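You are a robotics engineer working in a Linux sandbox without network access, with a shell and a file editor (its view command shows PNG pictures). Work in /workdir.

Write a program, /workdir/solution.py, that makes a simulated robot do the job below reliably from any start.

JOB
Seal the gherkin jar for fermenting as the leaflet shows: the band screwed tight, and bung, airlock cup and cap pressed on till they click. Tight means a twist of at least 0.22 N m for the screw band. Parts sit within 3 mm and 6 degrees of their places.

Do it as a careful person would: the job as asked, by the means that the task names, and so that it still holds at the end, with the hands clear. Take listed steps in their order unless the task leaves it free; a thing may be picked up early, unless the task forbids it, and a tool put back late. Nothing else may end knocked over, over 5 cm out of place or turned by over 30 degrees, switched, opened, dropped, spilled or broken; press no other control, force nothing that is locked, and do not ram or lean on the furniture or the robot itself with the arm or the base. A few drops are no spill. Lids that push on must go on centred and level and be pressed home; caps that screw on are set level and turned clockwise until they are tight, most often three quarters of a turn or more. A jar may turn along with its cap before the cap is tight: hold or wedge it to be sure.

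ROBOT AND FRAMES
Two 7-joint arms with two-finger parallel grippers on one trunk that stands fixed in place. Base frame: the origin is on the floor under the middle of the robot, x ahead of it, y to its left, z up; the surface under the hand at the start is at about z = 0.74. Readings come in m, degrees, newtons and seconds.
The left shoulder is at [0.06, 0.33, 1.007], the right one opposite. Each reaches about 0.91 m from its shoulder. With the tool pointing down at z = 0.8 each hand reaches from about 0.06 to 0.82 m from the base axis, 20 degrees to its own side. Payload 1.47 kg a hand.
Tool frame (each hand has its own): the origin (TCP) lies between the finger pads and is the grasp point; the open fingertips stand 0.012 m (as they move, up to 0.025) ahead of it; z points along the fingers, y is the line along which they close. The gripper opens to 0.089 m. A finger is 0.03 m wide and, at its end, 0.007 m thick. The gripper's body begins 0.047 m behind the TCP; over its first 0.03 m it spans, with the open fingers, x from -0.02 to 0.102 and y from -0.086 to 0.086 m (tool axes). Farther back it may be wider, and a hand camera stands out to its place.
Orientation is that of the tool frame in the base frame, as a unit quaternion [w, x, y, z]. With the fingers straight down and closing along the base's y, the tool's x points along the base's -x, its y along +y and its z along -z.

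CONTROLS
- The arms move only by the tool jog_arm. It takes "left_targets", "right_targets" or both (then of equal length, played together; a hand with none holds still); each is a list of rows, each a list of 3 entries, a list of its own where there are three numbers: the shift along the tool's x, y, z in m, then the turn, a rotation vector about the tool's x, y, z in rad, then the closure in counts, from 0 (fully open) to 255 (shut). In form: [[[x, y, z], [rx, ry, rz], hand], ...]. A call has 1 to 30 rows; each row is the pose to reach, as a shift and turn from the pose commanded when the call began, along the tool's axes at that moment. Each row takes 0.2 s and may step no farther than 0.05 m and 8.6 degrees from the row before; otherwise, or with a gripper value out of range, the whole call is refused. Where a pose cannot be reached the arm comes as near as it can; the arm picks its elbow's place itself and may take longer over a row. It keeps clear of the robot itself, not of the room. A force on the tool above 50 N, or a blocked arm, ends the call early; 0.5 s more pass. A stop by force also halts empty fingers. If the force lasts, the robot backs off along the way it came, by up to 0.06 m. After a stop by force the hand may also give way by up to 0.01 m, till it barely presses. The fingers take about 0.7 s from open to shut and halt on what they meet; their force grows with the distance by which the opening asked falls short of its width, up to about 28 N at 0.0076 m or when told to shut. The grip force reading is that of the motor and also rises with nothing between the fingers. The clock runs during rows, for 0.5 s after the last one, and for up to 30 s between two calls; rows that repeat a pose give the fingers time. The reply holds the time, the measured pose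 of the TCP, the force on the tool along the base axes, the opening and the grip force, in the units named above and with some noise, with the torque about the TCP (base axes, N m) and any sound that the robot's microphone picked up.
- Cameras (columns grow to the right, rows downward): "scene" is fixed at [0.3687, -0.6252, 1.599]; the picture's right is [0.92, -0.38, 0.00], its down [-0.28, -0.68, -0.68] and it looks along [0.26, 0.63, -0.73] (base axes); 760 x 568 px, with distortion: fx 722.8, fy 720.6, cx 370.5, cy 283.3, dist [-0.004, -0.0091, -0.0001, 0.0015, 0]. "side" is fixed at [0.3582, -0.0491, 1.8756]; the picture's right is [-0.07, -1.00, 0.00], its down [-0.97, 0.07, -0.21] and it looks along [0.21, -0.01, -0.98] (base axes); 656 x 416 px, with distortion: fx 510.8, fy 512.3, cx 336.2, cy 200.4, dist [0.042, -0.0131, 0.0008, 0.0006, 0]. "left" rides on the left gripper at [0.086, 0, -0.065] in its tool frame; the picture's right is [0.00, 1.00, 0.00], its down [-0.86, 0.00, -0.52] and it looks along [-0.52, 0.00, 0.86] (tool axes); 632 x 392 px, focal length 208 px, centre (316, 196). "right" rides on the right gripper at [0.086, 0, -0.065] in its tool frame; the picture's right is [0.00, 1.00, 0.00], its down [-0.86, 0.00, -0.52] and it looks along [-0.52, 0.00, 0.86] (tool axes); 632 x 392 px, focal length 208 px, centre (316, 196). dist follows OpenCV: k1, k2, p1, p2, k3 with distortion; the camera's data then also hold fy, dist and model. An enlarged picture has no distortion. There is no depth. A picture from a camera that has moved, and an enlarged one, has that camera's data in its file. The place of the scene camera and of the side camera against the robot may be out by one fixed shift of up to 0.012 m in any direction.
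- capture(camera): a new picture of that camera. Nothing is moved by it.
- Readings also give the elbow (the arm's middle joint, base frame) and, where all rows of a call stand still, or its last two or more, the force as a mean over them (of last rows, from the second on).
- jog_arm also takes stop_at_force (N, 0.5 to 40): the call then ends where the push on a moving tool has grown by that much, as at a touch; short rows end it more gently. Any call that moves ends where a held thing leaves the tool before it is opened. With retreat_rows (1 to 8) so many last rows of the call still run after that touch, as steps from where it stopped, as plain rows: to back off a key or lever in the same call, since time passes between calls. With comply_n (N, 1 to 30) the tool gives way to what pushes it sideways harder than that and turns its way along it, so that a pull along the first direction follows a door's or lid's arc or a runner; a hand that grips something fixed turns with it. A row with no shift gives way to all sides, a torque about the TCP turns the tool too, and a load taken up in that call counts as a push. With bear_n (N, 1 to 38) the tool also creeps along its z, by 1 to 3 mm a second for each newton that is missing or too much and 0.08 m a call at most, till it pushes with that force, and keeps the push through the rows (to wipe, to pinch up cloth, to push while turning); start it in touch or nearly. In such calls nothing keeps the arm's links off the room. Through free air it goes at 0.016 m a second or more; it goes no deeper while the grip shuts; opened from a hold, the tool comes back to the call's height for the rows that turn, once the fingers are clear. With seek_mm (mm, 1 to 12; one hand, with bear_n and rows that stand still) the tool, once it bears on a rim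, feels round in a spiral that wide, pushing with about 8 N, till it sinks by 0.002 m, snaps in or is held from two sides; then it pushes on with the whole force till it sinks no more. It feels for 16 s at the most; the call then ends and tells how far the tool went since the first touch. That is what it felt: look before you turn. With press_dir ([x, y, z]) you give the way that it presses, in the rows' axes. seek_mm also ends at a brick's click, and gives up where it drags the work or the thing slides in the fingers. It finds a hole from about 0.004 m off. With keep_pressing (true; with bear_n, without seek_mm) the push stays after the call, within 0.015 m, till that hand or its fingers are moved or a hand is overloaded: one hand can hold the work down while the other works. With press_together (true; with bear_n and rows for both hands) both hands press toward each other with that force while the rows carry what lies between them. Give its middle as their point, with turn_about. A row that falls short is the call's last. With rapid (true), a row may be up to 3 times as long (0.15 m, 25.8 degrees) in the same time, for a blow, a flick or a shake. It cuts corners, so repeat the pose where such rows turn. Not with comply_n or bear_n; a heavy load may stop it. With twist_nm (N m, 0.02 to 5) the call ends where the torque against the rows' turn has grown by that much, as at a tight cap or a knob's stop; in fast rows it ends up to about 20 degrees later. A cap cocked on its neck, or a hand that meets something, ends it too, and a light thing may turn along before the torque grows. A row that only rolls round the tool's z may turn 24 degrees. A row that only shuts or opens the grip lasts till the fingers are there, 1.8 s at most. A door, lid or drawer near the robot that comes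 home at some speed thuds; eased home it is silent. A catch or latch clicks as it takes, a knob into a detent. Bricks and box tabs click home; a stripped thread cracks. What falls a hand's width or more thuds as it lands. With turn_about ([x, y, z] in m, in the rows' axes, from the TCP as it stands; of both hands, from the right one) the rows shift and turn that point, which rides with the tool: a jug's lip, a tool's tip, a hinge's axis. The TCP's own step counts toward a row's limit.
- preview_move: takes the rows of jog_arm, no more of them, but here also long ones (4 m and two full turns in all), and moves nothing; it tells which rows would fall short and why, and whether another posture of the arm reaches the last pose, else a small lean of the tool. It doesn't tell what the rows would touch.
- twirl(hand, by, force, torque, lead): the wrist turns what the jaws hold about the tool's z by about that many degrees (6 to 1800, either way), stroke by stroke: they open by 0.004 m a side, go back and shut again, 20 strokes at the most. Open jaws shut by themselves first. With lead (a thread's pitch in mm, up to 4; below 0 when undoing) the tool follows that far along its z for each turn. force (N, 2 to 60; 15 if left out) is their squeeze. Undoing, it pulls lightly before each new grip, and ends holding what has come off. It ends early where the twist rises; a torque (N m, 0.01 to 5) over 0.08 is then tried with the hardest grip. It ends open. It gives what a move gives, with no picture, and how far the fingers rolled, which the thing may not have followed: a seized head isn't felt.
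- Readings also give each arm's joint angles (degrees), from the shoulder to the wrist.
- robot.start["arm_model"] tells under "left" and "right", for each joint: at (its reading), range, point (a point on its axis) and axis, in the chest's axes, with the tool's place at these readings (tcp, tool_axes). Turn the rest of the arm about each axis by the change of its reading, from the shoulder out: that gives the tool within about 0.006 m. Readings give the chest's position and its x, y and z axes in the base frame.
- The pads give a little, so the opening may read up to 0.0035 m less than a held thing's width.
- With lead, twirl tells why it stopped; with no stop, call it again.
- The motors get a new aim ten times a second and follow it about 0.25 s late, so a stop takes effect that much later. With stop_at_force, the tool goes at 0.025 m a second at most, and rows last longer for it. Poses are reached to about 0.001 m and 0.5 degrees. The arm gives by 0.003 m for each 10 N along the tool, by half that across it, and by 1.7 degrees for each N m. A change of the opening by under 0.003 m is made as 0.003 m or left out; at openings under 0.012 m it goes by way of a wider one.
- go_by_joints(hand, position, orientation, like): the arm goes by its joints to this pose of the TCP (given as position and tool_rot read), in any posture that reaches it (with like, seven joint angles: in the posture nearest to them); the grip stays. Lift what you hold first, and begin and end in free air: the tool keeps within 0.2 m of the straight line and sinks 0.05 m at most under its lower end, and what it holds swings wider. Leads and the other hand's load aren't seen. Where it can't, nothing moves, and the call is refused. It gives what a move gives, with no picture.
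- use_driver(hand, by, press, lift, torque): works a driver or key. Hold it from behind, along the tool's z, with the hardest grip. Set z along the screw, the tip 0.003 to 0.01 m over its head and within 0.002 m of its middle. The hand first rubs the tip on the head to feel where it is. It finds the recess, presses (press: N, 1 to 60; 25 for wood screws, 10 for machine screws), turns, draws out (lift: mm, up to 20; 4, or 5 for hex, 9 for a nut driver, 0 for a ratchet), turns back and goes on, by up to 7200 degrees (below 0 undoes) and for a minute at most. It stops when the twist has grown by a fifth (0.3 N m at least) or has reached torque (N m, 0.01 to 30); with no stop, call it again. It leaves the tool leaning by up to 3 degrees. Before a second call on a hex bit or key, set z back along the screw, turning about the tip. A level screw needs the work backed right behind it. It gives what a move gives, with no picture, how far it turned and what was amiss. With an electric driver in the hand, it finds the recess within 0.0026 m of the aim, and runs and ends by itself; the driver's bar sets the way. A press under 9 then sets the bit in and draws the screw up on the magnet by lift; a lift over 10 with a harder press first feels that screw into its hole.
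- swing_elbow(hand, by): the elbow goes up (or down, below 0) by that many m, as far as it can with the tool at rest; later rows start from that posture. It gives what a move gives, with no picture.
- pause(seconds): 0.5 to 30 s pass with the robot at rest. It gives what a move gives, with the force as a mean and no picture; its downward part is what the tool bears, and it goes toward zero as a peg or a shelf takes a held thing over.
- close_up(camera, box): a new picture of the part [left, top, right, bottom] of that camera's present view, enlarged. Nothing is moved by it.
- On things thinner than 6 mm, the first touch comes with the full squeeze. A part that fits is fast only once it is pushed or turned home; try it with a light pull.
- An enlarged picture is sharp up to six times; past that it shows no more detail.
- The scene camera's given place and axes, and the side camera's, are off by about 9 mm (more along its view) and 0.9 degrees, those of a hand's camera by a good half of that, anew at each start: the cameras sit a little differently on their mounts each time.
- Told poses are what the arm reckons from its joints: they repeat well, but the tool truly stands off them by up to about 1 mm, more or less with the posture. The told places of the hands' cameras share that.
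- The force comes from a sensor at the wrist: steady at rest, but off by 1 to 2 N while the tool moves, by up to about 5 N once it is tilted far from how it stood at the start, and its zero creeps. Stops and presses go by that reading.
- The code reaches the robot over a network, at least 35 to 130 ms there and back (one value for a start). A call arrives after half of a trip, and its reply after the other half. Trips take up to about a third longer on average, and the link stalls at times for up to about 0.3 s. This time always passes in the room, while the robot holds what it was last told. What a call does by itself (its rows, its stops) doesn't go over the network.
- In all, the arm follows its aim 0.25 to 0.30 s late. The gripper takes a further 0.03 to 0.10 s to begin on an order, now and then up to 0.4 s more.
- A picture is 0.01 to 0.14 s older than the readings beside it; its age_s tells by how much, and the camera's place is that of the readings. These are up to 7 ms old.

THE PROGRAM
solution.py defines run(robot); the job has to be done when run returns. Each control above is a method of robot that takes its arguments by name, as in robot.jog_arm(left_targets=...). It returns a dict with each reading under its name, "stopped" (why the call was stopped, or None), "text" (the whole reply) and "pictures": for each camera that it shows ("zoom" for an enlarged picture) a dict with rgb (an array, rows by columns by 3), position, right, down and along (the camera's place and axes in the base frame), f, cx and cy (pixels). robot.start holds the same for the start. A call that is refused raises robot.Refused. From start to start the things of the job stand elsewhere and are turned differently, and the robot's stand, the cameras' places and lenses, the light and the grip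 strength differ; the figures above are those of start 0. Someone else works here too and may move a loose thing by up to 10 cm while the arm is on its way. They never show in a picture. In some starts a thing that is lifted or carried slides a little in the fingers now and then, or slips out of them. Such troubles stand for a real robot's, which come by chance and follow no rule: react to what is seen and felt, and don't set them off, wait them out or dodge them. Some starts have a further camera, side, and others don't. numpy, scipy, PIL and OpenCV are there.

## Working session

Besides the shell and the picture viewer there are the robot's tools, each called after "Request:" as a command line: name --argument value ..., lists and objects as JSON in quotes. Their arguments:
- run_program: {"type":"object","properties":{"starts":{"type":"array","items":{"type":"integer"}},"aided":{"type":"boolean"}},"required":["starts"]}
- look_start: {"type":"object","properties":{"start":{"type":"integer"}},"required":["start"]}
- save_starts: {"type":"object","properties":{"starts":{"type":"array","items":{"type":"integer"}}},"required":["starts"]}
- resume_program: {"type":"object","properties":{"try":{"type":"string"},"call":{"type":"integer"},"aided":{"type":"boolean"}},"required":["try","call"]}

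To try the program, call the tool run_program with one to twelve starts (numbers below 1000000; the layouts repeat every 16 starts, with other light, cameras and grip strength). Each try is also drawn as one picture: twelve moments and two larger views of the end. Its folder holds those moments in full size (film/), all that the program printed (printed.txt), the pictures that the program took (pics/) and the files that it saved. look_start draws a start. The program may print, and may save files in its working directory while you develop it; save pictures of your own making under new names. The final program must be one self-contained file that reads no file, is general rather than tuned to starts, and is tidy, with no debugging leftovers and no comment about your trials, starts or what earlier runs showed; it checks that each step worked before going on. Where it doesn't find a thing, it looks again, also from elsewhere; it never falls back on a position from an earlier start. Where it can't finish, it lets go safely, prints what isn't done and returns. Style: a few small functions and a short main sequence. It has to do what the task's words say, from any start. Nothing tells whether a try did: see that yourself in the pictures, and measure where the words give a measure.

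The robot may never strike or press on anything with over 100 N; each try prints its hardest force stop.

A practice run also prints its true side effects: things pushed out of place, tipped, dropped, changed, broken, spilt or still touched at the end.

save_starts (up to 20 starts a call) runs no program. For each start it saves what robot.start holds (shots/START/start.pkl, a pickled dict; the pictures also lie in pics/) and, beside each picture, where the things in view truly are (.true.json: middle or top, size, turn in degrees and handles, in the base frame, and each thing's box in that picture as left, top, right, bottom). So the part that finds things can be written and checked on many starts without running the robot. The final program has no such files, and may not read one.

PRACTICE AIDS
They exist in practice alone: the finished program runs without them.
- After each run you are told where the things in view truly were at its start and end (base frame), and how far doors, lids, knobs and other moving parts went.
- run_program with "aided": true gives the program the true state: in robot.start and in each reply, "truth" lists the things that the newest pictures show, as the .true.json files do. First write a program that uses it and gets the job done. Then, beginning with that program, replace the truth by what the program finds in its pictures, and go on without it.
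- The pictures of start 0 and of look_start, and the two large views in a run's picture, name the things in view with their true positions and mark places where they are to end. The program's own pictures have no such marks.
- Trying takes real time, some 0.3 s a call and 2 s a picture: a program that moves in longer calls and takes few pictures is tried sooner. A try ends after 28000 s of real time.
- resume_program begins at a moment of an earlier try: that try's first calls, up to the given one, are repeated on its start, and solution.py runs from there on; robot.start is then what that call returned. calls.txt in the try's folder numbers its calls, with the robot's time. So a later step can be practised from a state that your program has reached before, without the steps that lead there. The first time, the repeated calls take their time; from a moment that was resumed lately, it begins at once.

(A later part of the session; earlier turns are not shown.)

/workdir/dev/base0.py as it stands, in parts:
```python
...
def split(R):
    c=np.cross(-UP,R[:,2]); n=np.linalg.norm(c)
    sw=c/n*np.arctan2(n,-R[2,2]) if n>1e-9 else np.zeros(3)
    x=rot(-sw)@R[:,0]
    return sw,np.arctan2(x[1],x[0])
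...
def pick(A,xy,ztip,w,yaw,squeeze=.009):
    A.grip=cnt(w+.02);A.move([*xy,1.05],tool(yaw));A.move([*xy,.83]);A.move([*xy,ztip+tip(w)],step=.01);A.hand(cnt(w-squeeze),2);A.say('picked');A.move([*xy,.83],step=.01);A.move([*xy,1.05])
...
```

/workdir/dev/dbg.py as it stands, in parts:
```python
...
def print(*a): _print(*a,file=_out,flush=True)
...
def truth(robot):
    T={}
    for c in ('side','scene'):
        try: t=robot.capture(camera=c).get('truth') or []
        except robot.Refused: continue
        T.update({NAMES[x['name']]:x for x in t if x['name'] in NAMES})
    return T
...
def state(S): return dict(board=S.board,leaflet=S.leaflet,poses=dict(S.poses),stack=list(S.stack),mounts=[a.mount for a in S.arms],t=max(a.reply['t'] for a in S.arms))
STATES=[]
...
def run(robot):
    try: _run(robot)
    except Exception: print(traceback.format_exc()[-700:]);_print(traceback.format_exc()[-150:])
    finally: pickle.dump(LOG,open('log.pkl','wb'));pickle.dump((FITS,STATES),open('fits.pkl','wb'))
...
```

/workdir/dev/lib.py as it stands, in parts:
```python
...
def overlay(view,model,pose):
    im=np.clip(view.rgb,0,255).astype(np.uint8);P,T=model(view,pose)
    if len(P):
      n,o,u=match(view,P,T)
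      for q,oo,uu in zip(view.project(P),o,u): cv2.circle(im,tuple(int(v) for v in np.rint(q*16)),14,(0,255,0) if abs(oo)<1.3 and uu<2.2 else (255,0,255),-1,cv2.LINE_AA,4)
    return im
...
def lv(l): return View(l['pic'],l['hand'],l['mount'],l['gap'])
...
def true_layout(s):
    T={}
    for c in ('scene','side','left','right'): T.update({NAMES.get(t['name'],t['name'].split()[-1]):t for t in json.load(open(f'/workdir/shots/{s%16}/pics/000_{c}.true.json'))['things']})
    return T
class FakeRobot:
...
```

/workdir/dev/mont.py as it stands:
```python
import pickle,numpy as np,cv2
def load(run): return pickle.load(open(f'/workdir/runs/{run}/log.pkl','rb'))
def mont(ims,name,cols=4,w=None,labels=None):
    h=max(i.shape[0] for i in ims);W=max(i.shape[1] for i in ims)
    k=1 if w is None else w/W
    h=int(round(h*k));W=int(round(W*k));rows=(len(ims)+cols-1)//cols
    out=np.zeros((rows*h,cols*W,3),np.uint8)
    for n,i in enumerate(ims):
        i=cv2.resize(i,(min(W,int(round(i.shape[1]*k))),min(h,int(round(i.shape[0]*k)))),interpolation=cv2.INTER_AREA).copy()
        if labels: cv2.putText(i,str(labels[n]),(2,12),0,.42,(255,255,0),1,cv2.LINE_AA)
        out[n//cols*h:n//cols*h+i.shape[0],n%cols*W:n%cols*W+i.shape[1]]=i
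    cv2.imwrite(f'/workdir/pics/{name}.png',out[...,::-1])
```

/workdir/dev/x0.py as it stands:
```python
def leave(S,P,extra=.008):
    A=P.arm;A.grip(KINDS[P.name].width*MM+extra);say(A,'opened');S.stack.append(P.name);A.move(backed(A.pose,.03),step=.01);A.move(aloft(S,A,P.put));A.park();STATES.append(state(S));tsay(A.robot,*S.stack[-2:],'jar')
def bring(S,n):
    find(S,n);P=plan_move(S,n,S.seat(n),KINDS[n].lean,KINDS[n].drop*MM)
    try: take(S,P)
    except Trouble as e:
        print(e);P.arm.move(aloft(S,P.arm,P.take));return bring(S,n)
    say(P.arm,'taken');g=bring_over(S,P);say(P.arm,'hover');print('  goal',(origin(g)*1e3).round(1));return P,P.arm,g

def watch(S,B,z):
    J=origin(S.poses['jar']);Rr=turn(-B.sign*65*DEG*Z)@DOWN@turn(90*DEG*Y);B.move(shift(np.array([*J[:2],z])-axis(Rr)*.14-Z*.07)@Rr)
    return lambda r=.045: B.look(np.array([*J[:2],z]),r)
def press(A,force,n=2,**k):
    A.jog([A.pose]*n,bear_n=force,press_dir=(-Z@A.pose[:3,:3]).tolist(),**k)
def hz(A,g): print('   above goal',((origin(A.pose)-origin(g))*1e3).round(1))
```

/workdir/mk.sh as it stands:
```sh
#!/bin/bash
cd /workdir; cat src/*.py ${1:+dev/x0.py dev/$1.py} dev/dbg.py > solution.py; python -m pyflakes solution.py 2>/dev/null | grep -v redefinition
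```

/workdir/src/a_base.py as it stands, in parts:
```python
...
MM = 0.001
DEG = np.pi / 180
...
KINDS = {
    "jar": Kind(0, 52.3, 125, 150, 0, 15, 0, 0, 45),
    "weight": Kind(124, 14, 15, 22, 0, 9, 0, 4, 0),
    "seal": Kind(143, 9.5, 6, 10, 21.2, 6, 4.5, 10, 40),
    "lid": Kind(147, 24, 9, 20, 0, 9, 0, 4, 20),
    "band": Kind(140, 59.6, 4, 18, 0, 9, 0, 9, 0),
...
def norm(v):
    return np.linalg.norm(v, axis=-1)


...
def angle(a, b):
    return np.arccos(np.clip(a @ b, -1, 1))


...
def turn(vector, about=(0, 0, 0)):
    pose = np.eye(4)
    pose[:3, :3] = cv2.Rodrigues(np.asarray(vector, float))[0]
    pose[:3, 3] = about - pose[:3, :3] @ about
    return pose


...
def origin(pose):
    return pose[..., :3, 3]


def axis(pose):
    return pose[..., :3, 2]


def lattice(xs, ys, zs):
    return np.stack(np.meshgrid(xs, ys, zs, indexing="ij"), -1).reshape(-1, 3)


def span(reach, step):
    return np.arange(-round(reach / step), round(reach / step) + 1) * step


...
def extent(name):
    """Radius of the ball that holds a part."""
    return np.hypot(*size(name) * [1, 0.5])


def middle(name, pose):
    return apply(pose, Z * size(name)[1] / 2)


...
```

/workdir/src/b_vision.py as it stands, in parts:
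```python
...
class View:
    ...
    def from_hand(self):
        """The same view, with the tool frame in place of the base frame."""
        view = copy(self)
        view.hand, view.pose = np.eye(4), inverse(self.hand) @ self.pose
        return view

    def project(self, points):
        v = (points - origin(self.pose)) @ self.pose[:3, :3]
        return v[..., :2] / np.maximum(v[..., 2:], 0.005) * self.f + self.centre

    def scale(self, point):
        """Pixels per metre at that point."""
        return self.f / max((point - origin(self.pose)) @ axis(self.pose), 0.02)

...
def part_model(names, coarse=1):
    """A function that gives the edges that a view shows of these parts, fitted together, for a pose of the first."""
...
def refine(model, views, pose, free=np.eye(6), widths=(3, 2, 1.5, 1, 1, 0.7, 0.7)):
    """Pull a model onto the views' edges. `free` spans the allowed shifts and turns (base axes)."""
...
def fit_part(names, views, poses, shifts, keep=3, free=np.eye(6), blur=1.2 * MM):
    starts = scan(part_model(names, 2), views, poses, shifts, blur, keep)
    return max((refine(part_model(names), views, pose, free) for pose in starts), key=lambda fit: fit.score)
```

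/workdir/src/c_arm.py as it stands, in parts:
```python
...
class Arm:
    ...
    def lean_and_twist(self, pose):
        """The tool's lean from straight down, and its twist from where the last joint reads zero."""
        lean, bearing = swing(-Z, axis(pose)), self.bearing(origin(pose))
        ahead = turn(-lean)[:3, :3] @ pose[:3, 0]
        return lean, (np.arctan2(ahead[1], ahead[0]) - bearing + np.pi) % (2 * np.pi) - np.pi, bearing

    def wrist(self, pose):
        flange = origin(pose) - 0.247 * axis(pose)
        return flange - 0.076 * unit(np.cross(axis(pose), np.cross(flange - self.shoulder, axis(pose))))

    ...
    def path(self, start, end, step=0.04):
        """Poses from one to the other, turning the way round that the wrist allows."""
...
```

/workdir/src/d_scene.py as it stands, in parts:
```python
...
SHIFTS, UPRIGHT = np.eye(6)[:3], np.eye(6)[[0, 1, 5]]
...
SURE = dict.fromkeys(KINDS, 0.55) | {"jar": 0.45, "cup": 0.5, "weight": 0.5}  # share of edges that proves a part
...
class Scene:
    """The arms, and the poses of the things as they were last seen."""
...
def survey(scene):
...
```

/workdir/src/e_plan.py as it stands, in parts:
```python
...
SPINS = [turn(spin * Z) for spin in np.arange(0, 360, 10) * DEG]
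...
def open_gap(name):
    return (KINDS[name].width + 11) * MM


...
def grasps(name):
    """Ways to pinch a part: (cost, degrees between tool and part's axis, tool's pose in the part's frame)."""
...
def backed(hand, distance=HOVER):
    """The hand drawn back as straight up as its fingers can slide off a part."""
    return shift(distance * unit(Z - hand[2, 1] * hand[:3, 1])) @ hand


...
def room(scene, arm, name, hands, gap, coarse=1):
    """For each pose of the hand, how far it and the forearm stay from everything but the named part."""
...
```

View /workdir/pics/m.png

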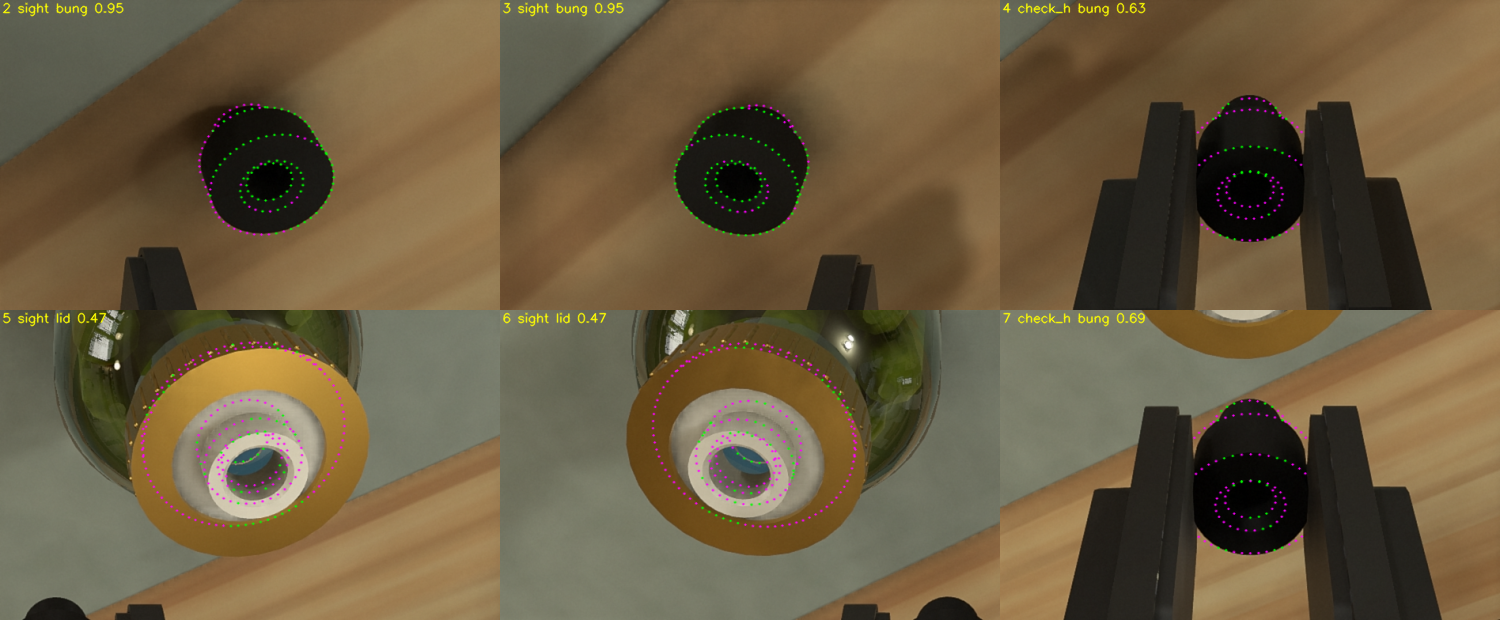

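```bash
cd /workdir && cat >> dev/lib.py <<'E'
def scene_of(run,i=-1):
    r=sorted(glob.glob('/workdir/runs/'+run.replace('_','_start')))[-1];d=pickle.load(open(r+'/fits.pkl','rb'))[1][i]
    S=Scene(FakeRobot());S.board,S.leaflet,S.poses,S.stack=d['board'],d['leaflet'],d['poses'],d['stack'];S.use=lambda a:None;return S
E
cat > /tmp/t.py <<'E'
import sys;sys.path.insert(0,'/workdir/dev')
from lib import *
S=scene_of('024_13');P=S.poses['cup'];print(origin(P),axis(P),origin(S.leaflet),origin(S.board))
for arm in S.arms:
  for p in range(40,150,10):
    G=[g for g in grasps('cup') if g[1]==p];out=[]
    for c,_,g in G:
      for sp in SPINS:
        h=P@sp@g
        if axis(h)[2]<0.2 and abs(h[2,1])<.8:
            out.append((norm(arm.wrist(backed(h))-arm.shoulder),abs(arm.lean_and_twist(h)[1])/DEG,h))
    ok=[o for o in out if o[0]<.638 and o[1]<150]
    r=room(S,arm,'cup',[o[2] for o in ok],open_gap('cup')) if ok else np.array([-9])
    print(arm.side,p,len(G),len(ok),r.max().round(4),ok and (np.round(ok[r.argmax()][:2],3),axis(ok[r.argmax()][2])))
E
python /tmp/t.py
```

```text
[0.7755 0.0203 0.7708] [-0.9889 -0.1481  0.0154] [ 0.8416 -0.2504  0.874 ] [0.6125 0.0489 0.754 ]
right 40 32 224 -0.0228 (array([  0.486, 141.933]), array([ 0.6888,  0.5207, -0.5043]))
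right 50 34 237 -0.0131 (array([ 0.495, 33.845]), array([ 0.5538,  0.5806, -0.5969]))
right 60 38 239 -0.0118 (array([  0.507, 149.893]), array([ 0.4019,  0.6228, -0.6713]))
right 70 40 176 -0.0089 (array([ 0.553, 24.169]), array([ 0.2563,  0.5131, -0.8192]))
right 80 40 136 -0.0029 (array([ 0.602, 20.505]), array([ 0.1078,  0.3563, -0.9281]))
right 90 44 100 -0.0 (array([ 0.637, 18.862]), array([-0.0649,  0.3357, -0.9397]))
right 100 84 0 -9 []
right 110 84 0 -9 []
right 120 82 0 -9 []
right 130 34 0 -9 []
right 140 32 0 -9 []
left 40 32 288 -0.0228 (array([ 0.613, 15.851]), array([ 0.6888,  0.5207, -0.5043]))
left 50 34 286 -0.023 (array([ 0.617, 23.878]), array([ 0.5688,  0.4722, -0.6734]))
left 60 38 313 -0.026 (array([ 0.619, 29.436]), array([ 0.4382,  0.3647, -0.8215]))
left 70 40 304 -0.0238 (array([  0.621, 147.141]), array([ 0.3   ,  0.2095, -0.9306]))
left 80 40 260 -0.0183 (array([  0.625, 145.61 ]), array([ 0.1568,  0.023 , -0.9874]))
left 90 44 230 -0.0137 (array([ 0.635, 34.11 ]), array([ 0.0108, -0.1744, -0.9846]))
left 100 84 192 -0.0043 (array([ 0.631, 30.975]), array([-0.1117, -0.515 , -0.8499]))
left 110 84 30 -0.0073 (array([ 0.631, 27.362]), array([-0.2596, -0.65  , -0.7142]))
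left 120 82 0 -9 []
left 130 34 0 -9 []
left 140 32 0 -9 []
```

```bash
cd /workdir && cat > dev/x3.py <<'E'
def run(robot):
    S=Scene(robot)
    try: survey(S)
    finally: STATES.append(state(S));STATES[-1]['truth']=truth(robot)
E
./mk.sh x3
```

```text
(no output)
```

Request:
run_program --starts '[32,33,34,35,36,37,38,39,40,41,42,43]' --aided true

```text
start 32: the program ran to its end; ended at 123 s after 84 calls; force stops 0; side effects: none; picture: runs/025_start32/film.png
truly, at the start (base frame, m): gherkin jar middle [0.656, 0.032, 0.829], turned 86.0 degrees; pickle weight middle [0.6, 0.207, 0.765], turned -15.0 degrees; rubber jar seal middle [0.527, 0.163, 0.759], turned -168.0 degrees; holed jar lid middle [0.712, 0.223, 0.764], turned 60.0 degrees; airlock bell middle [0.718, -0.155, 0.777], turned 64.0 degrees; screw band middle [0.69, 0.408, 0.763], turned -91.0 degrees; rubber bung middle [0.556, -0.062, 0.764], turned 5.0 degrees; airlock cup middle [0.745, 0.097, 0.771], turned 161.0 degrees; airlock cap middle [0.507, 0.087, 0.756], turned -168.0 degrees
truly, at the end (base frame, m): gherkin jar middle [0.656, 0.032, 0.829], turned 86.0 degrees; pickle weight middle [0.6, 0.207, 0.765], turned -15.0 degrees; rubber jar seal middle [0.527, 0.163, 0.759], turned -168.0 degrees; holed jar lid middle [0.712, 0.223, 0.764], turned 60.0 degrees; airlock bell middle [0.718, -0.155, 0.777], turned 64.0 degrees; screw band middle [0.69, 0.408, 0.763], turned -91.0 degrees; rubber bung middle [0.556, -0.062, 0.764], turned 5.0 degrees; airlock cup middle [0.745, 0.097, 0.771], turned 161.0 degrees; airlock cap middle [0.507, 0.087, 0.756], turned -168.0 degrees; pickling board middle [0.649, 0.115, 0.755], turned -90.0 degrees

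start 33: the program ran to its end; ended at 172 s after 112 calls; force stops 0; side effects: none; picture: runs/025_start33/film.png
truly, at the start (base frame, m): gherkin jar middle [0.653, -0.105, 0.829], turned 75.0 degrees; pickle weight middle [0.458, -0.141, 0.751], turned -42.0 degrees; rubber jar seal middle [0.437, 0.124, 0.745], turned 102.0 degrees; holed jar lid middle [0.67, 0.045, 0.764], turned 89.0 degrees; airlock bell middle [0.72, -0.29, 0.777], turned 21.0 degrees; screw band middle [0.597, 0.245, 0.763], turned -145.0 degrees; rubber bung middle [0.533, 0.024, 0.764], turned -89.0 degrees; airlock cup middle [0.593, 0.076, 0.771], turned 155.0 degrees; airlock cap middle [0.537, -0.339, 0.761], turned -94.0 degrees; pickling board middle [0.605, -0.045, 0.755], turned -88.0 degrees
truly, at the end (base frame, m): gherkin jar middle [0.653, -0.105, 0.829], turned 75.0 degrees; pickle weight middle [0.458, -0.141, 0.751], turned -42.0 degrees; rubber jar seal middle [0.437, 0.124, 0.745], turned 102.0 degrees; holed jar lid middle [0.67, 0.045, 0.764], turned 89.0 degrees; airlock bell middle [0.72, -0.29, 0.777], turned 21.0 degrees; screw band middle [0.597, 0.245, 0.763], turned -145.0 degrees; rubber bung middle [0.533, 0.024, 0.764], turned -89.0 degrees; airlock cup middle [0.593, 0.076, 0.771], turned 155.0 degrees; airlock cap middle [0.537, -0.339, 0.761], turned -94.0 degrees; pickling board middle [0.605, -0.045, 0.755], turned -88.0 degrees

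start 34: the program ran to its end; ended at 118 s after 80 calls; force stops 0; side effects: none; picture: runs/025_start34/film.png
truly, at the start (base frame, m): gherkin jar middle [0.69, 0.148, 0.829], turned 118.0 degrees; pickle weight middle [0.493, 0.069, 0.765], turned 33.0 degrees; rubber jar seal middle [0.477, 0.338, 0.754], turned -91.0 degrees; holed jar lid middle [0.602, 0.275, 0.764], turned 28.0 degrees; airlock bell middle [0.693, -0.209, 0.777], turned 53.0 degrees; screw band middle [0.708, 0.311, 0.763], turned 158.0 degrees; rubber bung middle [0.541, -0.182, 0.764], turned 153.0 degrees; airlock cup middle [0.697, -0.095, 0.771], turned 36.0 degrees; airlock cap middle [0.469, -0.072, 0.758], turned -168.0 degrees; pickling board middle [0.61, 0.071, 0.755], turned -92.0 degrees
truly, at the end (base frame, m): gherkin jar middle [0.69, 0.148, 0.829], turned 118.0 degrees; pickle weight middle [0.493, 0.069, 0.765], turned 33.0 degrees; rubber jar seal middle [0.477, 0.338, 0.754], turned -91.0 degrees; holed jar lid middle [0.602, 0.275, 0.764], turned 28.0 degrees; airlock bell middle [0.693, -0.209, 0.777], turned 53.0 degrees; screw band middle [0.708, 0.311, 0.763], turned 158.0 degrees; rubber bung middle [0.541, -0.182, 0.764], turned 153.0 degrees; airlock cup middle [0.697, -0.095, 0.771], turned 36.0 degrees; airlock cap middle [0.469, -0.072, 0.758], turned -168.0 degrees; pickling board middle [0.61, 0.071, 0.755], turned -92.0 degrees

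start 35: the program ran to its end; ended at 135 s after 92 calls; force stops 0; side effects: none; picture: runs/025_start35/film.png
truly, at the start (base frame, m): gherkin jar middle [0.766, 0.051, 0.824], turned -5.0 degrees; pickle weight middle [0.447, 0.006, 0.751], turned 169.0 degrees; rubber jar seal middle [0.446, 0.219, 0.745], turned 177.0 degrees; holed jar lid middle [0.591, 0.056, 0.764], turned 130.0 degrees; airlock bell middle [0.617, -0.329, 0.763], turned -37.0 degrees; screw band middle [0.676, 0.271, 0.763], turned -128.0 degrees; rubber bung middle [0.509, -0.005, 0.764], turned 161.0 degrees; airlock cup middle [0.622, -0.209, 0.771], turned 158.0 degrees; airlock cap middle [0.561, -0.217, 0.761], turned 163.0 degrees
truly, at the end (base frame, m): gherkin jar middle [0.766, 0.051, 0.824], turned -5.0 degrees; pickle weight middle [0.447, 0.006, 0.751], turned 169.0 degrees; rubber jar seal middle [0.446, 0.219, 0.745], turned 177.0 degrees; holed jar lid middle [0.591, 0.056, 0.764], turned 130.0 degrees; airlock bell middle [0.617, -0.329, 0.763], turned -37.0 degrees; screw band middle [0.676, 0.271, 0.763], turned -128.0 degrees; rubber bung middle [0.509, -0.005, 0.764], turned 161.0 degrees; airlock cup middle [0.622, -0.209, 0.771], turned 158.0 degrees; airlock cap middle [0.561, -0.217, 0.761], turned 163.0 degrees; pickling board middle [0.61, 0.0, 0.755], turned -90.0 degrees

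start 36: the program ran to its end; ended at 171 s after 116 calls; force stops 0; side effects: none; picture: runs/025_start36/film.png
truly, at the start (base frame, m): gherkin jar middle [0.639, 0.049, 0.829], turned -91.0 degrees; pickle weight middle [0.453, -0.099, 0.751], turned -167.0 degrees; rubber jar seal middle [0.475, 0.235, 0.752], turned -116.0 degrees; holed jar lid middle [0.739, 0.199, 0.764], turned 28.0 degrees; airlock bell middle [0.728, -0.213, 0.777], turned -139.0 degrees; screw band middle [0.732, 0.303, 0.763], turned 38.0 degrees; rubber bung middle [0.492, 0.091, 0.764], turned 132.0 degrees; airlock cup middle [0.732, 0.026, 0.771], turned -42.0 degrees; airlock cap middle [0.57, -0.11, 0.761], turned -114.0 degrees
truly, at the end (base frame, m): gherkin jar middle [0.639, 0.049, 0.829], turned -91.0 degrees; pickle weight middle [0.453, -0.099, 0.751], turned -167.0 degrees; rubber jar seal middle [0.475, 0.235, 0.752], turned -116.0 degrees; holed jar lid middle [0.739, 0.199, 0.764], turned 28.0 degrees; airlock bell middle [0.728, -0.213, 0.777], turned -139.0 degrees; screw band middle [0.732, 0.303, 0.763], turned 38.0 degrees; rubber bung middle [0.492, 0.091, 0.764], turned 132.0 degrees; airlock cup middle [0.732, 0.026, 0.771], turned -42.0 degrees; airlock cap middle [0.57, -0.11, 0.761], turned -114.0 degrees; pickling board middle [0.62, 0.071, 0.755], turned -91.0 degrees

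start 37: the program ran to its end; ended at 173 s after 112 calls; force stops 0; side effects: none; picture: runs/025_start37/film.png
truly, at the start (base frame, m): gherkin jar middle [0.632, -0.08, 0.829], turned 38.0 degrees; pickle weight middle [0.5, -0.087, 0.765], turned 16.0 degrees; rubber jar seal middle [0.509, 0.051, 0.759], turned 80.0 degrees; holed jar lid middle [0.673, 0.054, 0.764], turned -111.0 degrees; airlock bell middle [0.713, -0.317, 0.777], turned 164.0 degrees; screw band middle [0.641, 0.209, 0.763], turned -113.0 degrees; rubber bung middle [0.492, -0.253, 0.764], turned -12.0 degrees; airlock cup middle [0.611, -0.189, 0.771], turned 21.0 degrees; airlock cap middle [0.534, -0.408, 0.747], turned -18.0 degrees; pickling board middle [0.604, -0.078, 0.755], turned -88.0 degrees
truly, at the end (base frame, m): gherkin jar middle [0.632, -0.08, 0.829], turned 38.0 degrees; pickle weight middle [0.5, -0.087, 0.765], turned 16.0 degrees; rubber jar seal middle [0.509, 0.051, 0.759], turned 80.0 degrees; holed jar lid middle [0.673, 0.054, 0.764], turned -111.0 degrees; airlock bell middle [0.713, -0.317, 0.777], turned 164.0 degrees; screw band middle [0.641, 0.209, 0.763], turned -113.0 degrees; rubber bung middle [0.492, -0.253, 0.764], turned -12.0 degrees; airlock cup middle [0.611, -0.189, 0.771], turned 21.0 degrees; airlock cap middle [0.534, -0.408, 0.747], turned -18.0 degrees; pickling board middle [0.604, -0.078, 0.755], turned -88.0 degrees

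start 38: the program ran to its end; ended at 146 s after 96 calls; force stops 0; side effects: none; picture: runs/025_start38/film.png
truly, at the start (base frame, m): gherkin jar middle [0.67, 0.037, 0.829], turned -107.0 degrees; pickle weight middle [0.496, 0.229, 0.751], turned -68.0 degrees; rubber jar seal middle [0.604, 0.303, 0.759], turned -147.0 degrees; holed jar lid middle [0.751, 0.137, 0.764], turned 90.0 degrees; airlock bell middle [0.75, -0.159, 0.777], turned 76.0 degrees; screw band middle [0.769, 0.378, 0.763], turned 13.0 degrees; rubber bung middle [0.502, -0.079, 0.75], turned -147.0 degrees; airlock cup middle [0.766, -0.024, 0.771], turned 106.0 degrees; airlock cap middle [0.501, 0.11, 0.747], turned -170.0 degrees; pickling board middle [0.66, 0.1, 0.755], turned -90.0 degrees
truly, at the end (base frame, m): gherkin jar middle [0.67, 0.037, 0.829], turned -107.0 degrees; pickle weight middle [0.496, 0.229, 0.751], turned -68.0 degrees; rubber jar seal middle [0.604, 0.303, 0.759], turned -147.0 degrees; holed jar lid middle [0.751, 0.137, 0.764], turned 90.0 degrees; airlock bell middle [0.75, -0.159, 0.777], turned 76.0 degrees; screw band middle [0.769, 0.378, 0.763], turned 13.0 degrees; rubber bung middle [0.502, -0.079, 0.75], turned -147.0 degrees; airlock cup middle [0.766, -0.024, 0.771], turned 106.0 degrees; airlock cap middle [0.501, 0.11, 0.747], turned -170.0 degrees; pickling board middle [0.66, 0.1, 0.755], turned -90.0 degrees

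start 39: the program ran to its end; ended at 165 s after 110 calls; force stops 0; side effects: none; picture: runs/025_start39/film.png
truly, at the start (base frame, m): gherkin jar middle [0.645, 0.056, 0.829], turned -90.0 degrees; pickle weight middle [0.576, -0.161, 0.765], turned -5.0 degrees; rubber jar seal middle [0.572, 0.164, 0.759], turned 3.0 degrees; holed jar lid middle [0.764, -0.002, 0.764], turned -145.0 degrees; airlock bell middle [0.724, -0.241, 0.777], turned -61.0 degrees; screw band middle [0.692, 0.375, 0.757], turned -2.0 degrees; rubber bung middle [0.517, 0.039, 0.75], turned 169.0 degrees; airlock cup middle [0.764, -0.177, 0.771], turned -143.0 degrees; airlock cap middle [0.62, -0.252, 0.757], turned -14.0 degrees; pickling board middle [0.66, 0.056, 0.755], turned -90.0 degrees
truly, at the end (base frame, m): gherkin jar middle [0.645, 0.056, 0.829], turned -90.0 degrees; pickle weight middle [0.576, -0.161, 0.765], turned -5.0 degrees; rubber jar seal middle [0.572, 0.164, 0.759], turned 3.0 degrees; holed jar lid middle [0.764, -0.002, 0.764], turned -145.0 degrees; airlock bell middle [0.724, -0.241, 0.777], turned -61.0 degrees; screw band middle [0.692, 0.375, 0.757], turned -2.0 degrees; rubber bung middle [0.517, 0.039, 0.75], turned 169.0 degrees; airlock cup middle [0.764, -0.177, 0.771], turned -143.0 degrees; airlock cap middle [0.62, -0.252, 0.757], turned -14.0 degrees; fermenting jar leaflet middle [0.924, -0.252, 0.873], turned -90.0 degrees; pickling board middle [0.66, 0.056, 0.755], turned -90.0 degrees

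start 40: the program ran to its end; ended at 137 s after 100 calls; force stops 0; side effects: none; picture: runs/025_start40/film.png
truly, at the start (base frame, m): gherkin jar middle [0.759, 0.273, 0.829], turned -142.0 degrees; pickle weight middle [0.52, 0.396, 0.76], turned -126.0 degrees; rubber jar seal middle [0.522, 0.024, 0.755], turned -170.0 degrees; holed jar lid middle [0.773, 0.151, 0.764], turned -67.0 degrees; airlock bell middle [0.698, -0.169, 0.777], turned 22.0 degrees; screw band middle [0.71, 0.409, 0.76], turned 164.0 degrees; rubber bung middle [0.63, 0.0, 0.764], turned -122.0 degrees; airlock cup middle [0.774, 0.077, 0.771], turned 40.0 degrees; airlock cap middle [0.533, -0.145, 0.761], turned 124.0 degrees; pickling board middle [0.66, 0.1, 0.755], turned -90.0 degrees
truly, at the end (base frame, m): gherkin jar middle [0.759, 0.273, 0.829], turned -142.0 degrees; pickle weight middle [0.52, 0.396, 0.76], turned -126.0 degrees; rubber jar seal middle [0.522, 0.024, 0.755], turned -170.0 degrees; holed jar lid middle [0.773, 0.151, 0.764], turned -67.0 degrees; airlock bell middle [0.698, -0.169, 0.777], turned 22.0 degrees; screw band middle [0.71, 0.409, 0.76], turned 164.0 degrees; rubber bung middle [0.63, 0.0, 0.764], turned -122.0 degrees; airlock cup middle [0.774, 0.077, 0.771], turned 40.0 degrees; airlock cap middle [0.533, -0.145, 0.761], turned 124.0 degrees; pickling board middle [0.66, 0.1, 0.755], turned -90.0 degrees
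^^^^
  File "solution.py", line 707, in find
    raise Trouble(f"the {name} is nowhere to be seen")
<run_path>.Trouble: the cup is nowhere to be seen

start 41: the program ran to its end; ended at 132 s after 90 calls; force stops 0; side effects: none; picture: runs/025_start41/film.png
truly, at the start (base frame, m): gherkin jar middle [0.682, -0.017, 0.829], turned 167.0 degrees; pickle weight middle [0.513, 0.271, 0.759], turned -65.0 degrees; rubber jar seal middle [0.492, 0.171, 0.745], turned -108.0 degrees; holed jar lid middle [0.801, -0.032, 0.757], turned -117.0 degrees; airlock bell middle [0.736, -0.304, 0.777], turned -107.0 degrees; screw band middle [0.794, 0.212, 0.76], turned 16.0 degrees; rubber bung middle [0.534, -0.372, 0.75], turned -29.0 degrees; airlock cup middle [0.669, 0.154, 0.771], turned -38.0 degrees; airlock cap middle [0.499, -0.254, 0.747], turned -28.0 degrees; pickling board middle [0.657, -0.027, 0.755], turned -90.0 degrees
truly, at the end (base frame, m): gherkin jar middle [0.682, -0.017, 0.829], turned 167.0 degrees; pickle weight middle [0.513, 0.271, 0.759], turned -65.0 degrees; rubber jar seal middle [0.492, 0.171, 0.745], turned -108.0 degrees; holed jar lid middle [0.801, -0.032, 0.757], turned -117.0 degrees; airlock bell middle [0.736, -0.304, 0.777], turned -107.0 degrees; screw band middle [0.794, 0.212, 0.76], turned 16.0 degrees; rubber bung middle [0.534, -0.372, 0.75], turned -29.0 degrees; airlock cup middle [0.669, 0.154, 0.771], turned -38.0 degrees; airlock cap middle [0.499, -0.254, 0.747], turned -28.0 degrees; pickling board middle [0.657, -0.027, 0.755], turned -90.0 degrees; fermenting jar leaflet middle [0.918, -0.359, 0.873], turned -86.0 degrees

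start 42: the program ran to its end; ended at 113 s after 80 calls; force stops 0; side effects: none; picture: runs/025_start42/film.png
truly, at the start (base frame, m): gherkin jar middle [0.689, -0.211, 0.829], turned -178.0 degrees; pickle weight middle [0.668, 0.129, 0.765], turned -122.0 degrees; rubber jar seal middle [0.564, 0.038, 0.754], turned -20.0 degrees; holed jar lid middle [0.754, 0.171, 0.764], turned 125.0 degrees; airlock bell middle [0.78, -0.317, 0.777], turned 47.0 degrees; screw band middle [0.791, 0.277, 0.759], turned -57.0 degrees; rubber bung middle [0.598, -0.116, 0.764], turned 178.0 degrees; airlock cup middle [0.859, 0.081, 0.759], turned 101.0 degrees; airlock cap middle [0.594, -0.25, 0.761], turned 151.0 degrees; pickling board middle [0.705, -0.035, 0.755], turned -90.0 degrees
truly, at the end (base frame, m): gherkin jar middle [0.689, -0.211, 0.829], turned -178.0 degrees; pickle weight middle [0.668, 0.129, 0.765], turned -122.0 degrees; rubber jar seal middle [0.564, 0.038, 0.754], turned -20.0 degrees; holed jar lid middle [0.754, 0.171, 0.764], turned 125.0 degrees; airlock bell middle [0.78, -0.317, 0.777], turned 47.0 degrees; screw band middle [0.791, 0.277, 0.759], turned -57.0 degrees; rubber bung middle [0.598, -0.116, 0.764], turned 178.0 degrees; airlock cup middle [0.859, 0.081, 0.759], turned 101.0 degrees; airlock cap middle [0.594, -0.25, 0.761], turned 151.0 degrees; pickling board middle [0.705, -0.035, 0.755], turned -90.0 degrees

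start 43: the program ran to its end; ended at 136 s after 92 calls; force stops 0; side effects: none; picture: runs/025_start43/film.png
truly, at the start (base frame, m): gherkin jar middle [0.643, 0.025, 0.829], turned -92.0 degrees; pickle weight middle [0.557, -0.132, 0.765], turned -177.0 degrees; rubber jar seal middle [0.585, 0.28, 0.759], turned 73.0 degrees; holed jar lid middle [0.701, 0.12, 0.764], turned 168.0 degrees; airlock bell middle [0.756, -0.319, 0.751], turned 176.0 degrees; screw band middle [0.761, 0.327, 0.762], turned -162.0 degrees; rubber bung middle [0.554, -0.003, 0.764], turned -123.0 degrees; airlock cup middle [0.74, 0.024, 0.771], turned 152.0 degrees; airlock cap middle [0.613, -0.21, 0.761], turned 178.0 degrees
truly, at the end (base frame, m): gherkin jar middle [0.643, 0.025, 0.829], turned -92.0 degrees; pickle weight middle [0.557, -0.132, 0.765], turned -177.0 degrees; rubber jar seal middle [0.585, 0.28, 0.759], turned 73.0 degrees; holed jar lid middle [0.701, 0.12, 0.764], turned 168.0 degrees; airlock bell middle [0.756, -0.319, 0.751], turned 176.0 degrees; screw band middle [0.761, 0.327, 0.762], turned -162.0 degrees; rubber bung middle [0.554, -0.003, 0.764], turned -123.0 degrees; airlock cup middle [0.74, 0.024, 0.771], turned 152.0 degrees; airlock cap middle [0.613, -0.21, 0.761], turned 178.0 degrees; pickling board middle [0.658, 0.025, 0.755], turned -92.0 degrees
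```

```bash
cd /workdir && cat > dev/sv.py <<'E'
from lib import *
for r in sorted(glob.glob(f'/workdir/runs/{sys.argv[1]}*')):
    F,St=pickle.load(open(r+'/fits.pkl','rb'));d=St[0];T={**true_layout(int(r.split('start')[1])),**d.get('truth',{})};o=[]
    for n in KINDS:
        fs=[f for f in F if f['name'][0]==n and f['who']=='inspect']
        if n not in d['poses']: o.append(f"{n} MISSING {[round(float(f['share']),2) for f in fs]}");continue
        P=d['poses'][n];e=(middle(n,P)-T[n]['centre'])*1e3;dt=angle(axis(P),Z)/DEG-T[n]['tilt']
        if norm(e)>3.5 or abs(dt)>3 or len(fs)>1 or fs[0]['share']<SURE[n]+.08: o.append(f"{n} {e.round().astype(int)} {dt:.0f} {[round(float(f['share']),2) for f in fs]}")
    print(r[-7:],round(d['t']),'; '.join(o))
E
python dev/sv.py 025
```

```text
start32 121 bell [0 1 5] 1 [0.57]; cap [-1  1  1] 0 [0.39, 0.82]
start33 170 weight [1 1 4] 1 [0.5, 0.54]; lid [ 1 -1  1] 0 [0.13, 0.79]; cup [ 1 -2  3] -1 [0.57]
start34 116 jar [ 3  1 -1] 0 [0.5]
start35 132 lid [ 1 -3 -3] 1 [0.25, 0.1, 0.63]; band [ 2 -1  0] 1 [0.61]
start36 169 jar [ 3 -3 -2] 1 [0.5]; lid [ 3 -2  2] 1 [0.22, 0.81]; cup [ 2 -2  3] -1 [0.46, 0.43, 0.57]
start37 171 lid [ 2 -1  1] 0 [0.16, 0.84]; cup [2 0 0] -0 [0.49, 0.44, 0.61]
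start38 144 lid [ 0 -1 -1] 0 [0.23, 0.83]; bung [-1  0  0] 0 [0.33, 0.87]; cup [ 0  1 -4] -0 [0.69]
start39 163 jar [ 2 -1  0] 1 [0.43, 0.52]; lid [ 3  0 -1] 0 [0.1, 0.61]; bung [ 4 -2  1] 2 [0.83]; bell [2 0 4] 1 [0.76]; cap [2 0 2] -4 [0.76]
start40 137 weight MISSING []; seal MISSING []; lid MISSING []; band MISSING []; cup MISSING [0.46, 0.49]; cap [1 0 1] 5 [0.65]
start41 130 lid [3 1 1] 0 [0.22, 0.4, 0.85]
start42 110 cup [ 2 -2 -2] -2 [0.55]
start43 133 weight [-1 -1  2] 6 [0.59]; lid [0 0 1] 1 [0.28, 0.8]
```

```bash
cd /workdir && cat > dev/pick.py <<'E'
from lib import *
# usage: pick.py run name:start[:who] ...
ims=[];tags=[]
for a in sys.argv[2:]:
    n,s,*w=a.split(':');r=sorted(glob.glob(f'/workdir/runs/{sys.argv[1]}*_start{s}'))[-1];F,St=pickle.load(open(r+'/fits.pkl','rb'));L=pickle.load(open(r+'/log.pkl','rb'))
    fs=[f for f in F if f['name'][0]==n];f=fs[int(w[0]) if w else 0]
    for i in f['views']:
        v=lv(L[i]);v=v.from_hand() if f['own'] else v;c=v.project(middle(n,f['pose']));R=int(v.scale(origin(f['pose']))*(extent(n)*1.15))
        for im in ([overlay(v,part_model(f['name']),f['pose'])]+([L[i]['pic']['rgb']] if len(w)>1 else [])):
            ims.append(cv2.resize(cv2.getRectSubPix(im,(2*R,2*R),tuple(map(float,c))),(250,250),interpolation=cv2.INTER_CUBIC));tags.append(f"{s} {f['who'][:5]} {n} {f['share']:.2f}")
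mont(ims,'m',6,250,tags)
E
python dev/pick.py 025 cup:40:0:r cup:36:0 cup:37:1:r cup:42 bell:32 weight:33:0 cap:32:0 lid:35:2 jar:39:0 weight:43
```

```text
(no output)
```

View /workdir/pics/m.png

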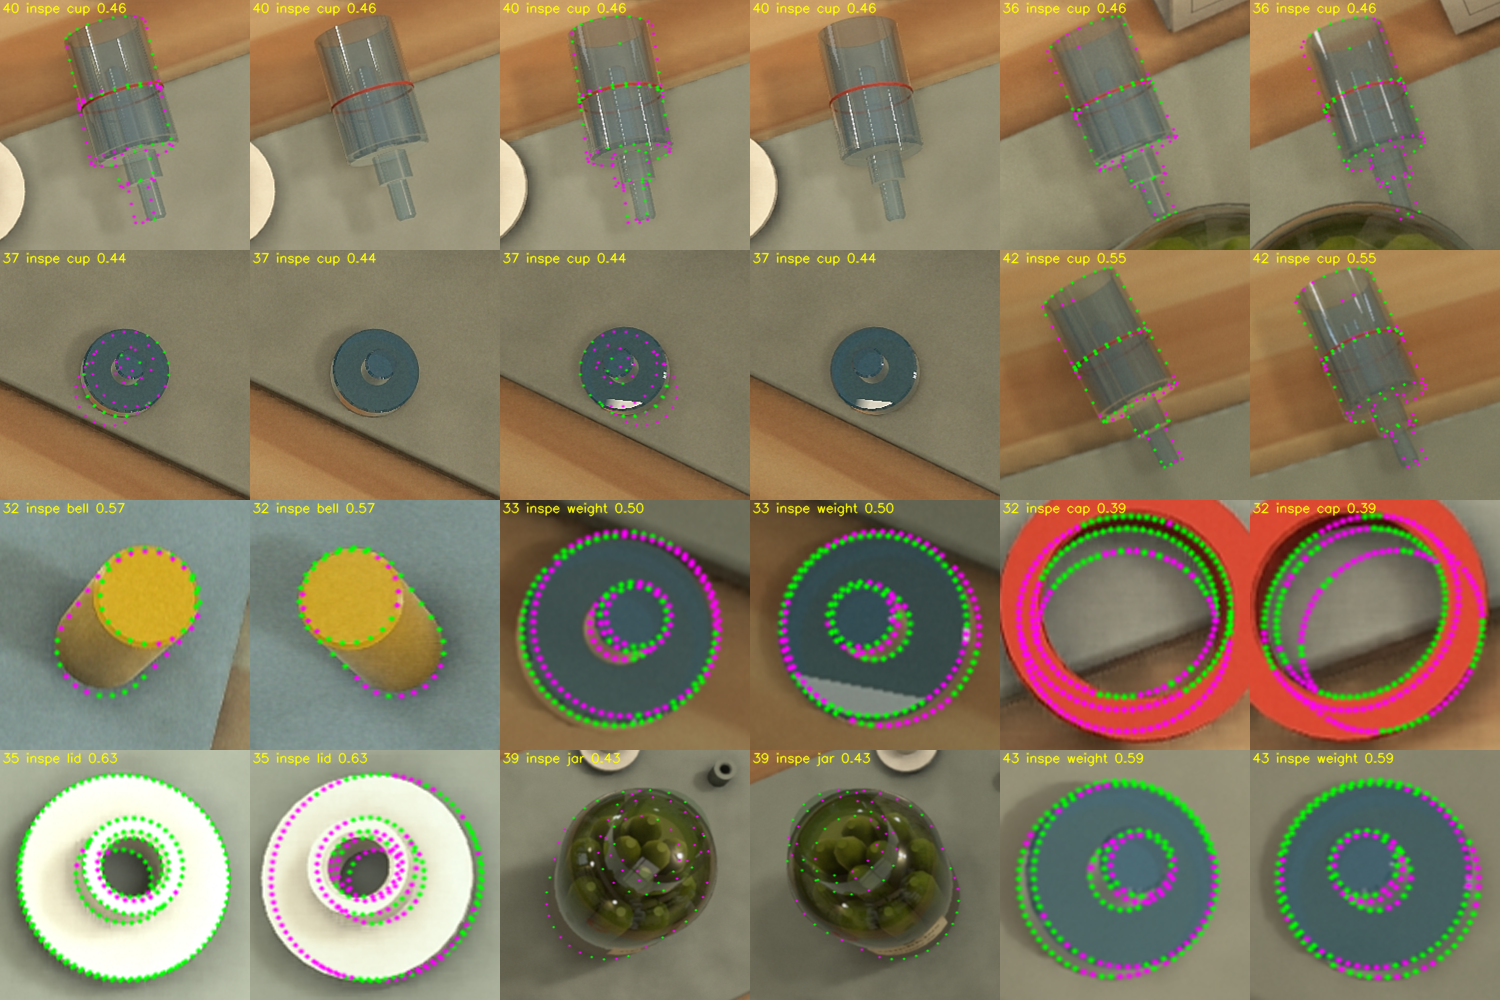

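```bash
cd /workdir && cat > dev/b1.py <<'E'
from lib import *
from multiprocessing import Pool
cv2.setNumThreads(1)
def wobble(name,pose,d): return [turn(pose[:3,:3]@v,middle(name,pose))@pose for v in lattice(span(2*d,d),span(2*d,d),[0])]
def job(r):
    F,St=pickle.load(open(r+'/fits.pkl','rb'));L=pickle.load(open(r+'/log.pkl','rb'));T=true_layout(int(r.split('start')[1]));out=[]
    for f in F:
        if f['who']!='inspect': continue
        n=f['name'][0];V=[lv(L[i]) for i in f['views']];t=time.time()
        g=fit_part([n],V,wobble(n,f['pose'],1.5*MM/extent(n)),lattice(span(.004,.001),span(.004,.001),span(.009,.001)),keep=3,blur=.7*MM)
        each=np.mean([refine(part_model([n]),[v],g.pose,SHIFTS).share for v in V])
        e=(middle(n,g.pose)-T[n]['centre'])*1e3
        out.append((n,r[-2:],norm(e)<15,f['share'],g.share,each,e,angle(axis(g.pose),Z)/DEG-T[n]['tilt'],time.time()-t))
    return out
R=sum(Pool(2).map(job,sorted(glob.glob('/workdir/runs/025*'))),[])
for n in KINDS:
    for ok in (1,0):
        r=[x for x in R if x[0]==n and x[2]==ok]
        if r: print(n,ok,len(r),*[np.sort([x[k] for x in r])[::1 if ok else -1][:3].round(2) for k in(3,4,5)],*([np.mean([x[6] for x in r],0).round(1),np.std([x[6] for x in r],0).round(1),np.abs([x[7] for x in r]).max().round(1),round(r[0][8],1)] if ok else []))
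E
OMP_NUM_THREADS=1 python dev/b1.py
```

```text
jar 1 13 [0.43 0.5  0.5 ] [0.58 0.62 0.62] [0.65 0.65 0.65] [ 1.2 -0.   1.2] [1.2 0.9 1.3] 0.8 0.3
weight 1 12 [0.5  0.54 0.59] [0.68 0.69 0.7 ] [0.7  0.71 0.73] [0.9 0.  1.2] [1.1 1.3 1.1] 1.7 0.4
seal 1 11 [0.75 0.77 0.77] [0.75 0.77 0.77] [0.79 0.79 0.8 ] [ 1.1 -0.8  0.8] [1.1 0.9 0.6] 1.1 0.4
lid 1 11 [0.61 0.63 0.73] [0.72 0.77 0.79] [0.83 0.84 0.84] [ 1.1 -0.4  0.8] [1.2 0.9 1.5] 1.4 0.4
lid 0 10 [0.4  0.28 0.25] [0.39 0.36 0.33] [0.37 0.36 0.34]
band 1 11 [0.61 0.69 0.81] [0.77 0.81 0.86] [0.87 0.88 0.88] [ 1.3 -0.4  0.9] [1.2 0.9 1.3] 1.1 0.4
bung 1 12 [0.73 0.74 0.83] [0.74 0.74 0.83] [0.75 0.87 0.88] [ 1.3 -0.3  0.6] [1.2 1.  0.9] 1.4 0.3
bung 0 1 [0.33] [0.28] [0.29]
cup 1 15 [0.46 0.46 0.49] [0.65 0.65 0.66] [0.67 0.73 0.74] [ 0.9 -0.6  0.8] [0.7 1.1 1.2] 1.3 0.4
cup 0 2 [0.44 0.43] [0.45 0.43] [0.46 0.45]
bell 1 12 [0.57 0.68 0.74] [0.68 0.74 0.75] [0.76 0.77 0.77] [1.1 0.2 1.4] [0.9 0.7 1.4] 0.6 0.3
cap 1 12 [0.65 0.68 0.76] [0.68 0.68 0.76] [0.75 0.78 0.79] [0.9 0.2 0.9] [1.3 0.5 1. ] 4.7 0.3
cap 0 1 [0.39] [0.41] [0.42]
```

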